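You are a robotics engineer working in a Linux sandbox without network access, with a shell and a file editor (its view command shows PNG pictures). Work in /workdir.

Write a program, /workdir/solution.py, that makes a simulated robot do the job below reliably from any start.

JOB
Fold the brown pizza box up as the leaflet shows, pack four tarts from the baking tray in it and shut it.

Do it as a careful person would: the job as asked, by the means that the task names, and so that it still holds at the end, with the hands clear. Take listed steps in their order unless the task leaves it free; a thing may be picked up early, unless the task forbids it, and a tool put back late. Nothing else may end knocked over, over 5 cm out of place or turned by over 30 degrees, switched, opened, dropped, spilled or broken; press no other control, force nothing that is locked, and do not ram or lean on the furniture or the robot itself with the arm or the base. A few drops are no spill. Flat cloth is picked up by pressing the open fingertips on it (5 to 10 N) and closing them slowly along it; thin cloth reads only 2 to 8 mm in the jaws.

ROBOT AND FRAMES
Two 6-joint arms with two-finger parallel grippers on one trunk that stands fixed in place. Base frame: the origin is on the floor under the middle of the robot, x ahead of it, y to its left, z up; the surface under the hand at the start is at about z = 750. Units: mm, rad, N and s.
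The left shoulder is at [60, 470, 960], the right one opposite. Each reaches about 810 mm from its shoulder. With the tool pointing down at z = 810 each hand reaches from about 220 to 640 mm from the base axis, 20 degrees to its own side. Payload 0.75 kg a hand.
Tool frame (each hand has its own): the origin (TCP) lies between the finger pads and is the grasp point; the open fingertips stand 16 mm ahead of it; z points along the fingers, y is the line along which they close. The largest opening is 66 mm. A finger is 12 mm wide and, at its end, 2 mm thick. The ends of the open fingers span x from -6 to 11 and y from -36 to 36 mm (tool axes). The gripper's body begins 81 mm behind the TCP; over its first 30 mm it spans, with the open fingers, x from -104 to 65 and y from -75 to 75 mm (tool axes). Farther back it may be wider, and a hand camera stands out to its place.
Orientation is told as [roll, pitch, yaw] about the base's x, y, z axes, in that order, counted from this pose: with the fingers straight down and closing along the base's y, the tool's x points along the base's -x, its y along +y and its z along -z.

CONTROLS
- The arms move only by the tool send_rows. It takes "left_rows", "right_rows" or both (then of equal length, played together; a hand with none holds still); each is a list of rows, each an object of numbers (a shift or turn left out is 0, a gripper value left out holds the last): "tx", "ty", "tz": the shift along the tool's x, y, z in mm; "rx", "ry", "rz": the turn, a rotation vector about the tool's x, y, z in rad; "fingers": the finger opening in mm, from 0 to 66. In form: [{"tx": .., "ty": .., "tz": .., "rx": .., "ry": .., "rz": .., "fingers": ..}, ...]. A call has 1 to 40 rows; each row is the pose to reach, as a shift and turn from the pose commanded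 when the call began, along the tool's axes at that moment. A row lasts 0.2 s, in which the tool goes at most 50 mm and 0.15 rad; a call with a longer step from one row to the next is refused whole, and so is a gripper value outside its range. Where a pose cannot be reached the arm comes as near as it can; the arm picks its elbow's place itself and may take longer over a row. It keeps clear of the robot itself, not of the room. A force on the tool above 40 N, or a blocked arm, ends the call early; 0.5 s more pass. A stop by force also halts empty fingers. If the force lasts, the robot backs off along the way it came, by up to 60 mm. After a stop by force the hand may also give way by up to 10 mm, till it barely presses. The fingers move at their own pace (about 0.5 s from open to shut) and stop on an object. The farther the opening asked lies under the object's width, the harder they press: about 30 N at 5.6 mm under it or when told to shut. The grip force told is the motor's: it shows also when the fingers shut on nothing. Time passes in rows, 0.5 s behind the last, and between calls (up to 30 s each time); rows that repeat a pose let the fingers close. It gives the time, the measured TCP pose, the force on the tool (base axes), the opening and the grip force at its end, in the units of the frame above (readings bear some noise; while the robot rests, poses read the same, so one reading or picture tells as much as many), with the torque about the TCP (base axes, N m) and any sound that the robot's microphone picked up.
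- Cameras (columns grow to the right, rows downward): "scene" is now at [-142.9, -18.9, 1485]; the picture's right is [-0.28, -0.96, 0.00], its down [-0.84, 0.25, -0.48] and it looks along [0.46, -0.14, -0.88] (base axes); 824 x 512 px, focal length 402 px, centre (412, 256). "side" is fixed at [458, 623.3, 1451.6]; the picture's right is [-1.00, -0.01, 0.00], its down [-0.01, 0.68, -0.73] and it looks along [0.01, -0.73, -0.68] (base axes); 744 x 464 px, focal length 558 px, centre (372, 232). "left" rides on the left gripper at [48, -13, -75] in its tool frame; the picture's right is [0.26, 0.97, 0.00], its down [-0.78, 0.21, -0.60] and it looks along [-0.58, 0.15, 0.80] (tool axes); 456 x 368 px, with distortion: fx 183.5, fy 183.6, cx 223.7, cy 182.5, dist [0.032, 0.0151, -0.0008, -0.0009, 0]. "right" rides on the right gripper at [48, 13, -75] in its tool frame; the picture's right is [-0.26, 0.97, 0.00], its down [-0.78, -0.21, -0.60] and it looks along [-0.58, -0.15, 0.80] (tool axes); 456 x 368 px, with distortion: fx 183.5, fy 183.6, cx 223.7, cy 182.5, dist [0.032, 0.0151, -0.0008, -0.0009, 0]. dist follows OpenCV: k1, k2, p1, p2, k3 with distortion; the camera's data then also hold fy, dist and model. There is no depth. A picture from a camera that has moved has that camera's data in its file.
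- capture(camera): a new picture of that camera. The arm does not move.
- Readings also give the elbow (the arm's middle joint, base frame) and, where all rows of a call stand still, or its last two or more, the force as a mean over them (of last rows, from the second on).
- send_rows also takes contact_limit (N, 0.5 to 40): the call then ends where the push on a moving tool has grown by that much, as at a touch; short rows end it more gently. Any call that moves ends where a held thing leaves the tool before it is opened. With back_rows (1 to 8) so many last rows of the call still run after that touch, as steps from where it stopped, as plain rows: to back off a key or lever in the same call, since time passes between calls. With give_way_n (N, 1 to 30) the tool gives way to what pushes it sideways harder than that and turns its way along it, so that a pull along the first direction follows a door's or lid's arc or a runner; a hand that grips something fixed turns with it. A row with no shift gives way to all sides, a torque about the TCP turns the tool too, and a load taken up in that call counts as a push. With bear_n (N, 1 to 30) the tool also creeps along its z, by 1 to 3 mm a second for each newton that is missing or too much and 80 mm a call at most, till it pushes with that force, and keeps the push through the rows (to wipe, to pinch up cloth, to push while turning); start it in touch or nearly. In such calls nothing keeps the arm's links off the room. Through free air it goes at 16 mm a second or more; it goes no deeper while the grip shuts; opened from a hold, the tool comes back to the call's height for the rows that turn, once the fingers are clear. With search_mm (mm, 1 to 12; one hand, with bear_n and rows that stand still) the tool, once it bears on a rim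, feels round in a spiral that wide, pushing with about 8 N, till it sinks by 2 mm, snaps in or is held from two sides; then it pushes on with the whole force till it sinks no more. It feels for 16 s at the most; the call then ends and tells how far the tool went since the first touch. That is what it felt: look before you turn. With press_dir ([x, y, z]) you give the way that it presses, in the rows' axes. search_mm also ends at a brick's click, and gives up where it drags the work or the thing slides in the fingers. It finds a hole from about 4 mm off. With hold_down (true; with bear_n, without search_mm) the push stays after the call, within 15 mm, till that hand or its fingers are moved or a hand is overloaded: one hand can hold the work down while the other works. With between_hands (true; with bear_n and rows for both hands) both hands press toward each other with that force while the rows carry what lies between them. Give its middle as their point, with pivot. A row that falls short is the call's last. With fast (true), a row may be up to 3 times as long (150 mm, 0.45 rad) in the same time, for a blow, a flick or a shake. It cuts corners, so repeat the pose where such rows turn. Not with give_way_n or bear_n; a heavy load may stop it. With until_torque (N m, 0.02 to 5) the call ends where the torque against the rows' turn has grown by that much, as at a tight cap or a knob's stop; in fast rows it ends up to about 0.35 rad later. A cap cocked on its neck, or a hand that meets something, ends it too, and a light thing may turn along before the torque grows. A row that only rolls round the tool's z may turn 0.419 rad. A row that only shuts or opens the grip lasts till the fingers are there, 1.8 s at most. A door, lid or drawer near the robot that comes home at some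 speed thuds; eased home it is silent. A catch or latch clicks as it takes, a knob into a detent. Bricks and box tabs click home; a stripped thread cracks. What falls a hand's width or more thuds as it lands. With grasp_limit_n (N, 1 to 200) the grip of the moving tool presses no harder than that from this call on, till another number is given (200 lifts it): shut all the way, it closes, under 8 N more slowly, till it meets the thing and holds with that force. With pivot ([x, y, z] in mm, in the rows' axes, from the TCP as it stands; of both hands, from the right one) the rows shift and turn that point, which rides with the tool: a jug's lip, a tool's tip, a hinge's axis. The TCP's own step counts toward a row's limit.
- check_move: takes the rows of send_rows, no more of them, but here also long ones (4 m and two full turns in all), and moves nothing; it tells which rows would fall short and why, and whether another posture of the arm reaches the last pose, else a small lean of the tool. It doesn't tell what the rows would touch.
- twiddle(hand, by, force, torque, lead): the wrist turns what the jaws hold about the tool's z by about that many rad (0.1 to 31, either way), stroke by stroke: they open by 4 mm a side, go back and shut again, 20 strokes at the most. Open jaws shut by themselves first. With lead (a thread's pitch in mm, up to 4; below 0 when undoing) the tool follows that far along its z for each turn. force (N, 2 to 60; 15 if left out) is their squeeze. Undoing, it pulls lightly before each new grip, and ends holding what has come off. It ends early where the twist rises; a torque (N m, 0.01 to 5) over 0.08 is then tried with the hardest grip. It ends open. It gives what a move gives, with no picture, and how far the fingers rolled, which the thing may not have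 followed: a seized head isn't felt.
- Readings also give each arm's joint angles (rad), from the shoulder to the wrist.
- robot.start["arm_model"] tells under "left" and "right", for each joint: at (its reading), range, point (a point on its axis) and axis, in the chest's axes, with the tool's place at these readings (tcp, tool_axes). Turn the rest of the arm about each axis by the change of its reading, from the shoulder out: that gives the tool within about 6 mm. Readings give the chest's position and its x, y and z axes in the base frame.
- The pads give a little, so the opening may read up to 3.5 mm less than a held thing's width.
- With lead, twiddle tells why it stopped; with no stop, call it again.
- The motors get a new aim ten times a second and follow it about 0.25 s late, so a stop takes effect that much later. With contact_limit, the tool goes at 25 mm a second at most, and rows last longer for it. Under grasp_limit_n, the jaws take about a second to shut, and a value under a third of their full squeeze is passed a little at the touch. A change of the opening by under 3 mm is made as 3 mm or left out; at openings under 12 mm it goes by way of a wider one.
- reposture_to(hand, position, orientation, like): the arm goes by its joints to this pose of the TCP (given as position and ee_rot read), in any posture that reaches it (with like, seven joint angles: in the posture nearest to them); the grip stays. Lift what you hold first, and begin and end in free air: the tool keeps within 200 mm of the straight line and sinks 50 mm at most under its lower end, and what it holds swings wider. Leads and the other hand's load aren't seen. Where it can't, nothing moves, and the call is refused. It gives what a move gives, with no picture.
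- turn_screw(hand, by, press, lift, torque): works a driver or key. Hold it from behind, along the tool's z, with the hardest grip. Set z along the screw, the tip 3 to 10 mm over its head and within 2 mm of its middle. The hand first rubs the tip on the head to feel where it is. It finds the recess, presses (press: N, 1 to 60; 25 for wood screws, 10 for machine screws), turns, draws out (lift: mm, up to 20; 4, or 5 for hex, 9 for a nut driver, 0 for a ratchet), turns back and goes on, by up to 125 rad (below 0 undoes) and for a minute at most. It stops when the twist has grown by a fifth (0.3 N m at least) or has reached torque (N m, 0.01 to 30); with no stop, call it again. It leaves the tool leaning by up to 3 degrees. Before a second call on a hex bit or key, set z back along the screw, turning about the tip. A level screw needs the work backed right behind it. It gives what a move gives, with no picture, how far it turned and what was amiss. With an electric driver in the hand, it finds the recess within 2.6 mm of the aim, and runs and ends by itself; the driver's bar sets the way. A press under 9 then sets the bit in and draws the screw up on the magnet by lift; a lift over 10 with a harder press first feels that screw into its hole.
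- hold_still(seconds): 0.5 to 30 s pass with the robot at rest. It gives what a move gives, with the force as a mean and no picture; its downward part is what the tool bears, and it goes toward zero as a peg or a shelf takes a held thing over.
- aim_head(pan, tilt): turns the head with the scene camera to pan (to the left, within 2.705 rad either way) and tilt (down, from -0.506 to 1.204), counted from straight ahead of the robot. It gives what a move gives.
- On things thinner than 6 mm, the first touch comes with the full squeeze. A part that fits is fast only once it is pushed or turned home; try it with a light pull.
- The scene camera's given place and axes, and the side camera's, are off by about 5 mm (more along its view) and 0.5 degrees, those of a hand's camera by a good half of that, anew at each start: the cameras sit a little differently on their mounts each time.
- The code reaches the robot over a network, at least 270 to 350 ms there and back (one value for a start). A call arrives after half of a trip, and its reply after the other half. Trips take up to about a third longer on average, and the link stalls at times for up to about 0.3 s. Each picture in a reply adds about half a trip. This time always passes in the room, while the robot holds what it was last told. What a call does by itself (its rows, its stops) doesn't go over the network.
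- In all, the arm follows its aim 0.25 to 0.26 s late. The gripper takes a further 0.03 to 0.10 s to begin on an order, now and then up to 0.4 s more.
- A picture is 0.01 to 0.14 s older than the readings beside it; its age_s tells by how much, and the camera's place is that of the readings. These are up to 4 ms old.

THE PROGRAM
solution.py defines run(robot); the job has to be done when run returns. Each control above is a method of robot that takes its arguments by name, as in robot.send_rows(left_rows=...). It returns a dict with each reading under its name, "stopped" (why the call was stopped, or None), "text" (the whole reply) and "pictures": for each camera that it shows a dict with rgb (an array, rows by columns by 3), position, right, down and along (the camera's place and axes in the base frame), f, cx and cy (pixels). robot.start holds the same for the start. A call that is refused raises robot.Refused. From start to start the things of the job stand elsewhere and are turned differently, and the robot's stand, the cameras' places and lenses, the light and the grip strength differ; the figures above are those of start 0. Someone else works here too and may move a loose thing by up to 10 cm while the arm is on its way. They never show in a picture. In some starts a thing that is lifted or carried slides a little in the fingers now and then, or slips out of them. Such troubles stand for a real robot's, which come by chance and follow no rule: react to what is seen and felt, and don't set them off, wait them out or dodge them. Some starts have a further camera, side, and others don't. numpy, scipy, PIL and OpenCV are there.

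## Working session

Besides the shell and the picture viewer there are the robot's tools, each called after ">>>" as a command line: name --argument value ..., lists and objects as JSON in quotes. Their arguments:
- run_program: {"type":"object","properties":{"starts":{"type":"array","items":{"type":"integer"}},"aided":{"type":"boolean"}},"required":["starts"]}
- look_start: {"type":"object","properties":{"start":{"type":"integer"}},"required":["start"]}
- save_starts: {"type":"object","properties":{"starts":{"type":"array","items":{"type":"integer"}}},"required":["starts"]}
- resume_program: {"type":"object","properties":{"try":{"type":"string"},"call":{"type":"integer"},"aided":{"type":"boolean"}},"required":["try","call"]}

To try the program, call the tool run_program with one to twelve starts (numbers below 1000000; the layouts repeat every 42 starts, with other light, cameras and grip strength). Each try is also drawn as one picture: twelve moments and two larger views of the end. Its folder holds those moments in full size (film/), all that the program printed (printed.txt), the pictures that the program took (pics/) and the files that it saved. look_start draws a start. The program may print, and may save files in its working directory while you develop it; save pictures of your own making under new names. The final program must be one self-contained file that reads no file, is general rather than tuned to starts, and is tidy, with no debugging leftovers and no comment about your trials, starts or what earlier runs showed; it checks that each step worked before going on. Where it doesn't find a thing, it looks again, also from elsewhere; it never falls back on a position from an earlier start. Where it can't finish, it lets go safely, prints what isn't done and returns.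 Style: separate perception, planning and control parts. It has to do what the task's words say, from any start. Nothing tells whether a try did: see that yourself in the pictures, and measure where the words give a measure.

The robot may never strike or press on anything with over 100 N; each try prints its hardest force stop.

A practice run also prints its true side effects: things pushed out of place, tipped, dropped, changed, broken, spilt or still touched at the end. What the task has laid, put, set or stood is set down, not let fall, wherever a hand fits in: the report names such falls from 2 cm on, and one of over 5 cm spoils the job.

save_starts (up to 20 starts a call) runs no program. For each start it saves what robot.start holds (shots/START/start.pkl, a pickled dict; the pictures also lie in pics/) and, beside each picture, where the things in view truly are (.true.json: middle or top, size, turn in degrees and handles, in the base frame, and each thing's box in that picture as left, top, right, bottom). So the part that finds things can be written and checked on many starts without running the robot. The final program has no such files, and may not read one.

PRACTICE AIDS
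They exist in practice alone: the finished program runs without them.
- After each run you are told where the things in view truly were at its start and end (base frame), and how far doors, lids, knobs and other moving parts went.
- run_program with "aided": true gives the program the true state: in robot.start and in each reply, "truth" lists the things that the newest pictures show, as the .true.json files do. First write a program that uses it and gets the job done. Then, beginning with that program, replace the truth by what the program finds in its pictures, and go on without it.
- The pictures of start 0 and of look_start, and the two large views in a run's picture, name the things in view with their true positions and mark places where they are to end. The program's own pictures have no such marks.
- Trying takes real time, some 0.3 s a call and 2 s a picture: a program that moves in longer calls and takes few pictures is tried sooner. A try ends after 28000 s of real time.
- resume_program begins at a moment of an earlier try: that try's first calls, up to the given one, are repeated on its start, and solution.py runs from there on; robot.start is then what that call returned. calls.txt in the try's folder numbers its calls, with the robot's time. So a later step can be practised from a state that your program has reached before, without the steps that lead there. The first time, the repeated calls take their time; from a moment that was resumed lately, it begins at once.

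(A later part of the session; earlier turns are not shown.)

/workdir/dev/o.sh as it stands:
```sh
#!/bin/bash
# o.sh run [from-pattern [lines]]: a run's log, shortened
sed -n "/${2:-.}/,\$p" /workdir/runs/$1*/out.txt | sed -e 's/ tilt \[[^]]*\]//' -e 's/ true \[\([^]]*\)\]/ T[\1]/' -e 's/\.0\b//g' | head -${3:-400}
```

>>> run_program --starts '[0,5]' --aided true

```text
start 0: the program ran to its end; ended at 205 s after 106 calls; force stops 1, the hardest at 40 N; side effects: tart box is still touched; picture: runs/020_start0/film.png
truly, at the start (base frame, mm): brown pizza box middle [438.0, -149.0, 751.0], turned 156.0 degrees; tart middle [501.0, 224.0, 764.0], turned 87.0 degrees; brown pizza box inside top [438.0, -150.0, 753.0], turned 156.0 degrees; tart middle [564.0, 124.0, 764.0], turned 37.0 degrees; tart middle [583.0, 206.0, 764.0], turned 137.0 degrees; tart middle [482.0, 143.0, 764.0], turned -13.0 degrees; baking tray middle [532.0, 174.0, 754.0], turned -13.0 degrees; brown pizza box right front ear middle [385.0, 3.0, 751.0], turned to -0.0 degrees (shut 90.0, open 0.0); brown pizza box right side middle [337.0, -104.0, 751.0], turned to 0.0 degrees (shut 90.0, open 0.0); red towel middle [416.0, 440.0, 771.0], its own corners [[446.0, 491.0, 751.0], [460.0, 377.0, 751.0], [414.0, 402.0, 787.0], [389.0, 546.0, 751.0]], 27% lying open; brown pizza box right back ear middle [291.0, -209.0, 751.0], turned to 0.0 degrees (shut 90.0, open 0.0); brown pizza box inner wall middle [508.0, 7.0, 751.0], turned to 0.0 degrees (shut 90.0, open 0.0); brown pizza box wall top middle [497.0, -18.0, 751.0], turned to -0.0 degrees (shut 90.0, open 0.0); brown pizza box front wall middle [486.0, -43.0, 751.0], turned to -0.0 degrees (shut 90.0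, open 0.0); brown pizza box back wall middle [391.0, -255.0, 751.0], turned to -0.0 degrees (shut 90.0, open 0.0); brown pizza box right lid wing middle [253.0, -317.0, 751.0], turned to 0.0 degrees (shut 90.0, open 0.0)
truly, at the end (base frame, mm): brown pizza box middle [439.0, -316.0, 751.0], turned -175.0 degrees; tart middle [501.0, 224.0, 764.0], turned 87.0 degrees; tart middle [564.0, 124.0, 764.0], turned 37.0 degrees; tart middle [583.0, 206.0, 764.0], turned 137.0 degrees; tart middle [482.0, 143.0, 764.0], turned -13.0 degrees; brown pizza box left side middle [549.0, -307.0, 752.0], turned to 0.2 degrees (shut 90.0, open 0.0); brown pizza box left front ear middle [539.0, -189.0, 752.0], turned to 0.3 degrees (shut 90.0, open 0.0); brown pizza box left back ear middle [558.0, -421.0, 752.0], turned to 0.3 degrees (shut 90.0, open 0.0); brown pizza box front wall middle [429.0, -200.0, 752.0], turned to 0.2 degrees (shut 90.0, open 0.0); brown pizza box back wall middle [448.0, -431.0, 751.0], turned to 0.0 degrees (shut 90.0, open 0.0); brown pizza box wall top middle [427.0, -173.0, 752.0], turned to -0.0 degrees (shut 90.0, open 0.0); brown pizza box right side middle [348.0, -323.0, 775.0], turned to 80.3 degrees (shut 90.0, open 0.0); brown pizza box inner wall middle [424.0, -146.0, 752.0], turned to 0.0 degrees (shut 90.0, open 0.0); brown pizza box right front ear middle [338.0, -206.0, 775.0], turned to -0.9 degrees (shut 90.0, open 0.0); brown pizza box right back ear middle [357.0, -438.0, 775.0], turned to -0.9 degrees (shut 90.0, open 0.0); brown pizza box left lid wing middle [558.0, -536.0, 752.0], turned to 0.1 degrees (shut 90.0, open 0.0)
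truly, parts that move: brown pizza box right front ear turns from 90 (shut) to 0 (open) degrees: -0 at the start, -5.8 to -0 on the way, -0.9 at the end; brown pizza box right side turns from 90 (shut) to 0 (open) degrees: 0 at the start, 0 to 138.5 on the way, 80.3 at the end; brown pizza box right back ear turns from 90 (shut) to 0 (open) degrees: 0 at the start, -5.8 to 0.1 on the way, -0.9 at the end; brown pizza box inner wall turns from 90 (shut) to 0 (open) degrees: 0 at the start, 0 to 0 on the way, 0 at the end; brown pizza box wall top turns from 90 (shut) to 0 (open) degrees: -0 at the start, -0 to -0 on the way, -0 at the end; brown pizza box front wall turns from 90 (shut) to 0 (open) degrees: -0 at the start, -0 to 0.3 on the way, 0.2 at the end; brown pizza box back wall turns from 90 (shut) to 0 (open) degrees: -0 at the start, -0.2 to 0.2 on the way, 0 at the end; brown pizza box right lid wing turns from 90 (shut) to 0 (open) degrees: 0 at the start, 0 to 0.2 on the way, 0.2 at the end
FAILURE the right arm was stopped in row 8 (right hand): the force on the tool passed its limit at 40 N (the readings are from after the stop); the commanded pose is now the measured one

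start 5: the program ran to its end; ended at 243 s after 155 calls; force stops 0; side effects: none; picture: runs/020_start5/film.png
truly, at the start (base frame, mm): brown pizza box middle [415.0, -205.0, 751.0], turned 157.0 degrees; tart middle [436.0, 130.0, 764.0], turned -126.0 degrees; brown pizza box inside top [414.0, -206.0, 753.0], turned 157.0 degrees; tart middle [427.0, 47.0, 764.0], turned -176.0 degrees; tart middle [511.0, 38.0, 764.0], turned 84.0 degrees; tart middle [519.0, 122.0, 764.0], turned 134.0 degrees; brown pizza box right side middle [313.0, -161.0, 751.0], turned to -0.0 degrees (shut 90.0, open 0.0); brown pizza box right front ear middle [360.0, -53.0, 751.0], turned to -0.0 degrees (shut 90.0, open 0.0); brown pizza box right back ear middle [268.0, -267.0, 751.0], turned to 0.0 degrees (shut 90.0, open 0.0); brown pizza box front wall middle [461.0, -98.0, 751.0], turned to -0.0 degrees (shut 90.0, open 0.0); brown pizza box back wall middle [369.0, -311.0, 751.0], turned to -0.0 degrees (shut 90.0, open 0.0); baking tray middle [473.0, 84.0, 754.0], turned 84.0 degrees; brown pizza box wall top middle [471.0, -73.0, 751.0], turned to -0.0 degrees (shut 90.0, open 0.0); brown pizza box inner wall middle [482.0, -48.0, 751.0], turned to 0.0 degrees (shut 90.0, open 0.0); brown pizza box left side middle [517.0, -248.0, 751.0], turned to -0.0 degrees (shut 90.0, open 0.0); brown pizza box right lid wing middle [232.0, -376.0, 751.0], turned to 0.0 degrees (shut 90.0, open 0.0)
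truly, at the end (base frame, mm): brown pizza box middle [511.0, -298.0, 751.0], turned -176.0 degrees; tart middle [436.0, 130.0, 764.0], turned -126.0 degrees; brown pizza box inside top [512.0, -300.0, 753.0], turned -176.0 degrees; tart middle [427.0, 47.0, 764.0], turned -176.0 degrees; tart middle [510.0, 38.0, 764.0], turned 84.0 degrees; tart middle [519.0, 122.0, 764.0], turned 134.0 degrees; brown pizza box left side middle [622.0, -290.0, 752.0], turned to 0.7 degrees (shut 90.0, open 0.0); brown pizza box left front ear middle [613.0, -172.0, 752.0], turned to 0.3 degrees (shut 90.0, open 0.0); box leaflet middle [747.0, -344.0, 883.0], turned -87.0 degrees; brown pizza box left back ear middle [630.0, -404.0, 752.0], turned to 0.5 degrees (shut 90.0, open 0.0); brown pizza box front wall middle [503.0, -183.0, 752.0], turned to 0.1 degrees (shut 90.0, open 0.0); brown pizza box back wall middle [520.0, -413.0, 751.0], turned to 0.0 degrees (shut 90.0, open 0.0); brown pizza box wall top middle [500.0, -155.0, 752.0], turned to -0.0 degrees (shut 90.0, open 0.0); brown pizza box right side middle [420.0, -305.0, 775.0], turned to 77.7 degrees (shut 90.0, open 0.0); brown pizza box inner wall middle [498.0, -128.0, 752.0], turned to 0.0 degrees (shut 90.0, open 0.0); brown pizza box right front ear middle [411.0, -188.0, 775.0], turned to -0.2 degrees (shut 90.0, open 0.0)
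truly, parts that move: brown pizza box right side turns from 90 (shut) to 0 (open) degrees: -0 at the start, -0 to 133.9 on the way, 77.7 at the end; brown pizza box right front ear turns from 90 (shut) to 0 (open) degrees: -0 at the start, -0.2 to -0 on the way, -0.2 at the end; brown pizza box right back ear turns from 90 (shut) to 0 (open) degrees: 0 at the start, -0.1 to 0.1 on the way, -0.1 at the end; brown pizza box front wall turns from 90 (shut) to 0 (open) degrees: -0 at the start, -0 to 0.5 on the way, 0.1 at the end; brown pizza box back wall turns from 90 (shut) to 0 (open) degrees: -0 at the start, -0 to 0.3 on the way, 0 at the end; brown pizza box wall top turns from 90 (shut) to 0 (open) degrees: -0 at the start, -0 to -0 on the way, -0 at the end; brown pizza box inner wall turns from 90 (shut) to 0 (open) degrees: 0 at the start, 0 to 0 on the way, 0 at the end; brown pizza box left side turns from 90 (shut) to 0 (open) degrees: -0 at the start, -0 to 1.5 on the way, 0.7 at the end
FAILURE the far side does not stay up
```

```bash
cd /workdir && for s in 0 5; do dev/o.sh 020_start$s 'saved cal' | grep -v -e look | sed -z 's/\n[0-9]* peek  \[[^]]*\]/ ->/g' | cut -c1-125 | head -50; done
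```

```text
saved cal 14
18 land inner [-11.6 3] /12 outer [54 -0.5] w 65.7 g 0.1 F [-0.1 -0.9 17.1]
21 nip -1.8 inner [-10.5 2.1] /12 outer [48 0.3] w 58.5 g 11.4 F [-3.3 1.4 15.3]
22 swept 55 inner [-8.2 3.6] /10 outer [24.7 37.4] w 47.1 g 0.1 F [-6.5 2 21.9] -> 
29 land inner [-11.9 3.1] /12 outer [53.7 -0.5] w 65.7 g 0 F [0 -0.5 14.8]
32 nip -1.8 inner [-10.6 2] /12 outer [48.2 0.2] w 58.8 g 10.9 F [-2.6 0.9 15.5]
33 swept 57 inner [-4.9 4.8] /11 outer [27.2 37.6] w 45.9 g 0.1 F [-3.2 3.8 13.9] -> ns=20
40 land inner [-14.8 2.4] /15 outer [50.9 1.8] w 65.7 g 0 F [-3.2 0.8 18.1]
41 nip -0.5 inner [-12.4 2.3] /15 outer [43.7 1.6] w 56.1 g 9.9 F [-2.7 0.8 16]
42 swept 83 inner [-5.9 5] /13 outer [23 35] w 41.7 g 11.3 F [-7.2 5.8 17] -> ns=67
51 land inner [-20 1.9] /21 outer [45.4 1.5] w 65.4 g 0 F [-2.3 0.9 18.7]
52 nip -0.5 inner [-17.6 2.1] /21 outer [37.3 1.5] w 54.9 g 6.8 F [-2.5 -0.3 14.4]
53 swept 148 inner [-9.5 4.2] /19 outer [-1.3 11.7] w 11.1 g 0.1 F [-5.3 4.4 23.1] -> ns=121
   cheat near side
63 land inner [-38.8 2.3] /39 outer [27.2 1.4] w 66 g 0 F [-0.3 -1.1 13.9]
64 swept 148 inner [-31.3 8.7] /39 outer [-18.2 18.8] w 16.5 g 4.9 F [-0.2 0.6 13] -> ns=133
74 land inner [-39.6 2.1] /40 outer [26.4 1.1] w 66 g 0 F [2.2 -0.6 14.5]
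75 swept 156 inner [-33 4.4] /40 outer [-14.5 17.2] w 22.5 g 4.8 F [-1.1 -0.3 13.9] -> nbe=-5 nfe=-5 ns=137
saved near 81
saved moved 87
91 land inner [-13.1 3.1] /12 outer [51.8 -0.8] w 65.1 g 0 F [1.8 -6.9 15.6]
94 nip -1.8 inner [-5.1 2] /12 outer [50.1 0.7] w 55.2 g 8.2 F [-0.1 0.1 10.1]
95 swept 52 inner [7.8 2.3] /7 outer [38.7 36.2] w 45.9 g 0 F [-0.5 -1 20.2] -> ns=80
102 land inner [-13 2.9] /12 outer [51.7 -1] w 64.8 g 0 F [2.1 -7.5 17.1]
105 nip -1.8 inner [-5.2 2.2] /12 outer [50 0.8] w 55.2 g 4.1 F [-0.8 0.9 7.4]
   STOP stopped in row 8 (right hand): the force on the tool passed its limit at 40 N (the reading [1.4, 1.1, 3.4]
FAILURE the right arm was stopped in row 8 (right hand): the force on the tool passed its limit at 40 N (the readings are fro
saved end 106
real 147 s
saved cal 7
11 land inner [-11.4 4.8] /12 outer [54.5 1.3] w 66 g 0.2 F [-5.6 1.7 21.3]
13 nip -2.4 inner [-9.8 3.6] /12 outer [49.2 1.2] w 59.1 g 11.8 F [-2.7 1.3 15.2]
14 swept 56 inner [-11.2 4.8] /11 outer [22.8 39.9] w 48.9 g 0.1 F [-4.1 0.4 16.8] -> ns=11
21 land inner [-12.9 4.1] /13 outer [53.1 3.1] w 66 g 0 F [0.2 0 15.3]
22 nip -0.5 inner [-8.6 3.8] /13 outer [47.2 2.8] w 55.8 g 7.7 F [2 -1.8 15.8]
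   STOP stopped in row 8 (right hand): the held thing left the tool; the commanded pose is now the [-0.5, -2, 8]
23 swept 65 inner [-4.4 9.3] /9 outer [22.9 37.8] w 39.5 g 12.8 F [-2 -0.4 8] -> ns=28
32 land inner [-16.3 4] /16 outer [49.3 3.1] w 65.7 g 0 F [-2.3 0.5 19.2]
33 nip -0.5 inner [-13.8 3.8] /16 outer [42.8 2.8] w 56.6 g 9.8 F [-1.3 -0.7 19.2]
34 swept 87 inner [-10 5.4] /15 outer [16.7 33] w 38.4 g 5.1 F [-6.7 2.5 21.4] -> ns=77
43 land inner [-21.3 3.8] /22 outer [44.4 3] w 65.7 g 0 F [-0.9 2 17.7]
44 nip -0.5 inner [-19.8 3.7] /22 outer [35.4 2.9] w 55.2 g 5.1 F [-1.2 0.1 14.1]
45 swept 148 inner [-20.3 4.7] /20 outer [-10.6 13.1] w 12.9 g 3.1 F [-5.8 3.3 18.3] -> ns=134
saved near 51
saved moved 57
61 light inner [-10 2.3] /12 outer [55.6 -1] w 65.7 g 0.1 F [1.3 -4 11.3]
62 land inner [-9.5 2.1] /12 outer [55.7 -1.2] w 65.3 g 0.1 F [1.6 -2.5 14.5]
65 nip -1.8 inner [-3.4 1.3] /12 outer [52 0.2] w 55.4 g 4.8 F [0.2 -1.3 7.1]
66 swept 52 inner [4.9 -4] /7 outer [35.1 28.2] w 44.1 g 0.1 F [-0.7 -1 15] -> ns=78
73 land inner [-11 2.4] /12 outer [53.6 -1.1] w 64.7 g 0 F [1.2 -7 15.5]
76 nip -1.8 inner [-3.2 1.3] /12 outer [52 0.2] w 55.2 g 5.1 F [-0.5 0.3 5.3]
77 swept 54 inner [6.9 -4.3] /7 outer [36.1 27] w 42.8 g 0 F [-0.7 -0.5 15.2] -> ns=78
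84 light inner [-12 2.3] /12 outer [53.9 -0.8] w 66 g 0 F [-0.9 2.6 7.7]
85 land inner [-10.6 1.6] /12 outer [54.3 -1.3] w 65 g 0 F [1.2 -2.9 16.6]
88 nip -1.8 inner [-3.3 1.6] /12 outer [50.8 0.9] w 54.1 g 2.7 F [-0.1 -1.2 3.7]
89 swept 53 inner [3.3 0.5] /6 outer [40.4 27.3] w 45.8 g 0.1 F [0.4 -4.3 14.2] -> ns=78
96 light inner [-12.2 2.5] /12 outer [53.1 -1.1] w 65.4 g 0.2 F [0.2 -0.5 11.3]
97 land inner [-11.4 2.2] /12 outer [53.2 -1.2] w 64.7 g 0 F [0.4 -3.3 16.2]
99 nip -2.4 inner [-6.7 1.3] /12 outer [48.6 -0.6] w 55.4 g 3.8 F [-0.2 1.7 3.3]
100 swept 54 inner [0.2 -4] /8 outer [32.6 30.2] w 47.1 g 0.1 F [0.8 -3.3 11.5] -> ns=78
107 land inner [-10.8 1.5] /12 outer [54.6 -1.4] w 65.5 g 0 F [0.1 -5.6 12.7]
109 nip -2.4 inner [-5 1.1] /12 outer [49.3 -0.5] w 54.3 g 3 F [-1 3 5.1]
110 swept 54 inner [4 -0.1] /6 outer [40.3 27.8] w 45.8 g 0.1 F [-0.3 -1.1 12.2] -> ns=78
117 light inner [-11.1 1.5] /12 outer [54.6 -1.4] w 65.8 g 0 F [1 -4.1 10.9]
118 land inner [-10.7 1.5] /12 outer [54.7 -1.4] w 65.5 g 0.2 F [1 -3.2 14.5]
120 nip -2.4 inner [-4.9 1.1] /12 outer [50.5 -0.4] w 55.4 g 4.9 F [-0.9 4.7 7.2]
121 swept 56 inner [0.8 -0.9] /8 outer [37 28.6] w 46.7 g 0.2 F [0 -2.6 10.7] -> ns=78
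128 land inner [-11.4 1.8] /12 outer [54.2 -1.5] w 65.7 g 0.1 F [-0.3 3.6 14.4]
130 nip -2.4 inner [-5.8 1.2] /12 outer [47.4 -0.9] w 53.3 g 1.1 F [-1.1 3.6 0.6]
131 swept 53 inner [0.3 -4.3] /5 outer [31.8 28.1] w 45.2 g 0 F [1.6 -7.5 15] -> ns=78
138 land inner [-13.1 2] /12 outer [51.8 -1.4] w 64.9 g 0 F [-0.7 2.3 15.4]
141 nip -1.8 inner [-6.9 1.2] /12 outer [48.3 -0.1] w 55.2 g 6.1 F [-0.2 3.2 5.7]
142 swept 56 inner [-5.5 -4] /8 outer [25.3 27.4] w 44.1 g 0 F [1.6 -3.4 12.1] -> ns=78
149 light inner [-13.2 2.2] /12 outer [52.5 -1.4] w 65.8 g 0.1 F [-1.6 5.2 11.6]
150 land inner [-12.7 2] /12 outer [52.5 -1.5] w 65.3 g 0.1 F [0.2 0.7 13.2]
152 nip -2.4 inner [-6.2 2.5] /12 outer [46.4 0.9] w 52.6 g 0 F [-0.3 2.4 1.2]
153 swept 52 inner [2.7 -3.9] /5 outer [33 28.3] w 44.2 g 0.1 F [0.3 -0.7 8.2] -> ns=78
FAILURE the far side does not stay up
saved end 155
```

```bash
cd /workdir && ls && ls src dev runs | head -100 && wc -l src/* dev/*.py
```

```text
__pycache__
dev
pics
runs
shots
solution.py
src
start0
v
dev:
armmodel.py
build.py
dry.py
e1.py
e2.py
e3.py
e4.py
e5.py
e6.py
e7.py
e8.py
e9.py
harness.py
kin.py
lib.py
mk.sh
model0.py
mont.py
o.sh
off.py
summ.py
t.py
t1.py
t2.py
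t3.py
t4.py
t5.py
t6.py
t7.py
t8.py
t9.py
util.py
vis.py
x1.py
x2.py

runs:
002_start0
003_start2
004_start2
005_start2
006_start2
007_start2
008_start2
009_start2
010_start2
011_start0
011_start7
012_start0
012_start2
013_start0
013_start2
013_start5
014_start5
015_start0
015_start2
015_start5
016_start0
016_start2
016_start5
017_start2
018_start2
019_start0
019_start5
020_start0
020_start5

src:
a_geom.py
b_box.py
c_see.py
d_plan.py
e_arm.py
f_job.py
   137 src/a_geom.py
    89 src/b_box.py
   298 src/c_see.py
    99 src/d_plan.py
   167 src/e_arm.py
   176 src/f_job.py
     1 dev/armmodel.py
    13 dev/build.py
    42 dev/dry.py
    21 dev/e1.py
    15 dev/e2.py
    11 dev/e3.py
    21 dev/e4.py
    16 dev/e5.py
    18 dev/e6.py
    14 dev/e7.py
    12 dev/e8.py
    21 dev/e9.py
    88 dev/harness.py
    27 dev/kin.py
   149 dev/lib.py
     3 dev/model0.py
    18 dev/mont.py
    41 dev/off.py
    12 dev/summ.py
    11 dev/t.py
    16 dev/t1.py
    13 dev/t2.py
    36 dev/t3.py
    13 dev/t4.py
     6 dev/t5.py
    24 dev/t6.py
    39 dev/t7.py
    27 dev/t8.py
    10 dev/t9.py
    35 dev/util.py
   161 dev/vis.py
    14 dev/x1.py
    29 dev/x2.py
  1943 total
```

```bash
cd /workdir && cat src/a_geom.py src/b_box.py src/d_plan.py
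```

```text
"""Folds a pizza box from its blank, packs four tarts in it and shuts it.

Lengths are in mm and angles in degrees, except joint angles, which are in rad.
The box frame lies on the table under the middle of the box's floor, with y
toward the roll-over front wall and x toward the side far from the robot.
The tip frame has the tool's axes and lies midway between the fingertips.
"""
import math
from collections import namedtuple

import cv2
import numpy as np
from scipy.spatial.transform import Rotation


# ==========================================================================
# Geometry
# ==========================================================================

def sin(degrees):
    return math.sin(math.radians(degrees))


def cos(degrees):
    return math.cos(math.radians(degrees))


def pose(rotation, position):
    frame = np.eye(4)
    frame[:3, :3] = rotation
    frame[:3, 3] = position
    return frame


def shift(x=0.0, y=0.0, z=0.0):
    return pose(np.eye(3), (x, y, z))


def twist(six):
    """The frame with this shift and rotation vector."""
    return pose(Rotation.from_rotvec(np.radians(six[3:6])).as_matrix(), six[:3])


def untwist(frame):
    return np.r_[frame[:3, 3], np.degrees(Rotation.from_matrix(frame[:3, :3]).as_rotvec())]


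def turn(x=0.0, y=0.0, z=0.0):
    return twist([0, 0, 0, x, y, z])


def inv(frame):
    return pose(frame[:3, :3].T, -frame[:3, :3].T @ frame[:3, 3])


def apply(frame, points):
    return np.asarray(points, float) @ frame[:3, :3].T + frame[:3, 3]


def blend(a, b, share):
    return a @ twist(untwist(inv(a) @ b) * share)


def heading(frame):
    return math.degrees(math.atan2(frame[1, 0], frame[0, 0]))


def square_up(columns):
    """The rotation nearest to three measured axes."""
    u, _, v = np.linalg.svd(np.array(columns, float).T)
    return u @ v


def unit(vectors):
    return vectors / (np.linalg.norm(vectors, axis=-1, keepdims=True) + 1e-9)


def slopes(function, at, step=0.02):
    """The Jacobian of a function, by differences."""
    middle = function(at)
    return np.array([(function(at + step * e) - middle) / step for e in np.eye(len(at))]).T


def inside(polygon, points):
    a = np.asarray(polygon, float)
    b = np.roll(a, -1, 0)
    x, y = points[:, :1], points[:, 1:2]
    with np.errstate(all='ignore'):
        crossing = a[:, 0] + (y - a[:, 1]) * (b[:, 0] - a[:, 0]) / (b[:, 1] - a[:, 1])
        return (((a[:, 1] > y) != (b[:, 1] > y)) & (x < crossing)).sum(1) % 2 == 1


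DOWN = turn(y=180)
TIP = shift(3.7, 0, 16)
OPEN = 66.0
TABLE = 750.0


class Chain:
    """One arm's six joints, from the robot's own arm model."""
    USED = [0, 1, 3, 4, 5, 6]

    def __init__(self, model, chest):
        self.zero = np.array(model['at'])[self.USED]
        self.limits = np.array(model['range'])[self.USED]
        self.points = np.array(model['point'])[self.USED] + chest
        self.axes = unit(np.array(model['axis'])[self.USED])
        self.tool = pose(square_up(model['tool_axes']), np.array(model['tcp']) + chest)
        self.shoulder = self.points[1]

    def forward(self, joints):
        """The tool's frame and its Jacobian."""
        frame, axes, points = np.eye(4), [], []
        turns = Rotation.from_rotvec(self.axes * (joints - self.zero)[:, None]).as_matrix()
        for axis, point, rotation in zip(self.axes, self.points, turns):
            axes.append(frame[:3, :3] @ axis)
            points.append(frame[:3, :3] @ point + frame[:3, 3])
            frame = frame @ pose(rotation, point - rotation @ point)
        frame = frame @ self.tool
        return frame, np.vstack([np.cross(axes, frame[:3, 3] - points).T, np.transpose(axes)])

    def frame(self, joints):
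        return self.forward(joints)[0]

    def solve(self, target, joints):
        """The joints nearest to the given ones that reach the target, and what they miss it by."""
        weights = np.array([1, 1, 1, 200, 200, 200.0])
        for _ in range(60):
            frame, jacobian = self.forward(joints)
            rotation = Rotation.from_matrix(target[:3, :3] @ frame[:3, :3].T).as_rotvec()
            error = np.r_[target[:3, 3] - frame[:3, 3], rotation] * weights
            if np.abs(error).max() < 0.02:
                break
            jacobian = jacobian * weights[:, None]
            step = np.linalg.solve(jacobian.T @ jacobian + 9 * np.eye(6), jacobian.T @ error)
            joints = joints + step / max(1, np.abs(step).max() / 0.3)
        return joints, np.abs(error).max()


# ==========================================================================
# The box: panels of the flat blank, each hinged to its parent
# ==========================================================================

CARD = 2.8
WALL = 48.0
SIDES = {'near': -1, 'far': 1}
Panel = namedtuple('Panel', 'parent crease axis outline')


def mirrored(outline):
    return [(-x, y) for x, y in outline[::-1]]


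def blank_panels():
    def across(parent, crease, way, half):
        return Panel(parent, (0, crease), (way, 0), half + mirrored(half))

    panels = {
        'floor': across(None, 0, 1, [(86.5, -91.5), (86.5, 91.5)]),
        'front': across('floor', 91.5, 1, [(86.5, 91.5), (86.5, 139.5)]),
        'top': across('front', 139.5, 1, [(82.5, 139.5), (82.5, 146.4)]),
        'inner': across('top', 146.4, 1, [(82.5, 146.4), (82.5, 191.5), (64, 191.5),
                                          (62, 194), (31, 194), (29, 191.5)]),
        'back': across('floor', -91.5, -1, [(86.5, -139.5), (86.5, -91.5)]),
        'lid': across('back', -139.5, -1, [(82, -312), (82, -139.5)]),
        'flap': across('lid', -312, -1, [(66, -350), (77, -312)]),
    }
    for name, sign in SIDES.items():
        place = list if sign > 0 else mirrored
        side = name + ' side'
        panels[side] = Panel('floor', (86.5 * sign, 0), (0, -sign), place(
            [(86.5, -88), (134.5, -88), (134.5, 88), (86.5, 88)]))
        panels[name + ' front ear'] = Panel(side, (0, 88), (1, 0), place(
            [(89.5, 88), (133, 88), (133, 128), (120, 146.5), (89.5, 146.5)]))
        panels[name + ' back ear'] = Panel(side, (0, -88), (-1, 0), place(
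            [(89.5, -142), (120, -142), (133, -124), (133, -88), (89.5, -88)]))
        panels[name + ' wing'] = Panel('lid', (82 * sign, 0), (0, -sign), place(
            [(82, -303), (121, -291), (121, -187), (109, -168), (95, -153), (82, -147)]))
    return panels


PANELS = blank_panels()
SLOTS = [[(x - 18, 82), (x - 18, 87), (x + 18, 87), (x + 18, 82)] for x in (47, -47)]


def panel_frames(folds):
    """For each panel, the map from the flat blank's coordinates to the box frame."""
    frames = {None: np.eye(4)}
    for name, panel in PANELS.items():
        hinge = np.array([*panel.crease, CARD / 2])
        rotation = turn(*np.multiply(panel.axis, folds.get(name, 0.0)))[:3, :3]
        frames[name] = frames[panel.parent] @ pose(rotation, hinge - rotation @ hinge)
    del frames[None]
    return frames


def edge_samples(gap=5.0):
    """Rows of panel number, place and direction along all edges of the blank."""
    rows = []
    for number, (name, panel) in enumerate(PANELS.items()):
        for outline in [panel.outline] + (SLOTS if name == 'floor' else []):
            corners = np.array(outline, float)
            for a, b in zip(corners, np.roll(corners, -1, 0)):
                count = int(np.linalg.norm(b - a) / gap + 0.1)
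                rows += [(number, *(a + (i + 0.5) / count * (b - a)), *unit(b - a)) for i in range(count)]
    return np.array(rows)


EDGES = edge_samples()


def ray_hits(frames, eye, points):
    """Per panel and point, where the ray through the point meets the panel: 1 at the point, inf if never."""
    hits = np.full((len(PANELS), len(points)), np.inf)
    for number, (name, panel) in enumerate(PANELS.items()):
        back = inv(frames[name])
        start = apply(back, eye)
        way = apply(back, points) - start
        with np.errstate(all='ignore'):
            share = (CARD / 2 - start[2]) / way[:, 2]
            spot = start + share[:, None] * way
        met = (share > 0) & inside(panel.outline, spot)
        for slot in SLOTS if name == 'floor' else []:
            met &= ~inside(slot, spot)
        hits[number, met] = share[met]
    return hits


# ==========================================================================
# Planning
# ==========================================================================

# A tip frame, the opening, the downward force and how far along the tool's y that force acts.
Step = namedtuple('Step', 'tip fingers press lever', defaults=(None, 0.0, 0.0))
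PRESS = 9.0
OVERVIEW = shift(-20, -120, 140) @ turn(z=90) @ DOWN


def placed(frame, steps):
    return [step._replace(tip=frame @ step.tip) for step in steps]


def crease_frame(name):
    """A panel's crease in the flat blank's coordinates, with y toward the panel."""
    panel = PANELS[name]
    return shift(*panel.crease) @ turn(z=math.degrees(math.atan2(panel.axis[1], panel.axis[0])))


def face_grip(name, angle, depth=16.0):
    """The tip frame that holds a wall by its faces from above when the wall stands at this angle."""
    return crease_frame(name) @ shift(z=CARD / 2) @ turn(x=angle - 90) @ shift(z=WALL - depth) @ DOWN


class Pinch:
    """Steps for folding a flap whose parent panel lies on the table: the inner fingertip presses on
    the parent, inset from the crease, while the outer one works the flap.  The crease frame lies
    on the table with y toward the flap."""
    GAP, SQUEEZE = 6.0, 7.0

    def __init__(self, crease, length, flipped, angle):
        self.crease, self.length, self.angle = crease, length, angle
        self.reach = length * cos(min(angle, 90)) + CARD / 2 * sin(angle)
        self.inset = min(40, OPEN - self.reach - self.GAP)
        self.flip = turn(z=180 * flipped)
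        self.sign = -1 if flipped else 1
        self.last, self.reached = (0, OPEN), angle

    def step(self, roll, width, press=PRESS, rise=0.0, squeeze=0.0):
        tilt = width * sin(roll) + CARD
        anchor = shift(0, -self.inset, CARD - min(tilt, 0) + 2 * sin(max(roll, 0)) + rise)
        tip = self.crease @ anchor @ turn(x=roll) @ shift(0, width / 2) @ DOWN @ self.flip
        return Step(tip, max(width - squeeze, 0), press, -self.sign * width / 2 * np.clip(tilt, -1, 1))

    def above(self, height):
        return self.step(0, OPEN, 0, height).tip

    def near(self, roll):
        return [self.step(roll, OPEN, 0, rise) for rise in (40, 18, 9, 7)]

    def land(self, roll):
        return [self.step(roll, OPEN, 0, rise) for rise in (4, 2, 0.5)] + [self.step(roll, OPEN, PRESS / 2), self.step(roll, OPEN)]

    def nip(self):
        return self.reach + self.inset - self.SQUEEZE

    def anchor(self, tip, width):
        """Takes over where the fingers, at this tip frame and opening, have nipped the flap's edge."""
        inner = apply(inv(self.crease) @ tip, (0, -self.sign * width / 2, 0))[1]
        self.inset = max(width - self.reach + 0.095 * self.length * sin(self.angle), 4)
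        self.crease = self.crease @ shift(y=inner + self.inset)

    def fold(self, roll, goal):
        """The nipped edge sticks on the outer finger while the hand rolls about the inner tip.  Once the
        flap is steep enough to slide on the finger, the outer tip sweeps it round the crease."""
        depth, steps = self.length * sin(self.angle), []
        for now in np.linspace(roll + 2, 46, 8):
            rise = min(depth + self.inset * sin(now), self.length)
            self.last = now, math.sqrt(self.length ** 2 - rise ** 2) + self.inset * cos(now) - 0.095 * depth
            self.reached = now + math.degrees(math.asin(rise / self.length))
            steps.append(self.step(*self.last, squeeze=self.SQUEEZE * (self.angle < 40)))
            if self.reached - now > 55:
                break
        else:
            return steps
        radius = min(0.6 * self.length, 0.62 * self.inset)

        def on_arc(at):
            x, z = self.inset + radius * cos(at) + CARD / 2 * sin(at), radius * sin(at) - CARD * cos(at)
            return math.degrees(math.atan2(z, x)), math.hypot(x, z)

        path = list(np.linspace(self.last, on_arc(115), 7)[1:]) + [on_arc(at) for at in np.linspace(115, goal, 5)[1:]]
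        self.last, self.reached = path[-1], goal
        return steps + [self.step(*place) for place in path]

    def release(self):
        roll, width = self.last
        steps = [self.step(roll, width, 0, rise)._replace(fingers=None) for rise in (1, 5)]
        for share in np.linspace(0, 1, 5)[1:]:
            steps.append(self.step(roll * (1 - 0.4 * share), width + (OPEN - width) * share, 0, 6 + 6 * share))
        return steps + [self.step(0.45 * roll, OPEN, 0, 35), self.step(0.3 * roll, OPEN, 0, 60)]


def rest_after(angle):
    """Where a crease comes to rest after it was held at this angle."""
    return 0.64 * angle - 6.5
```

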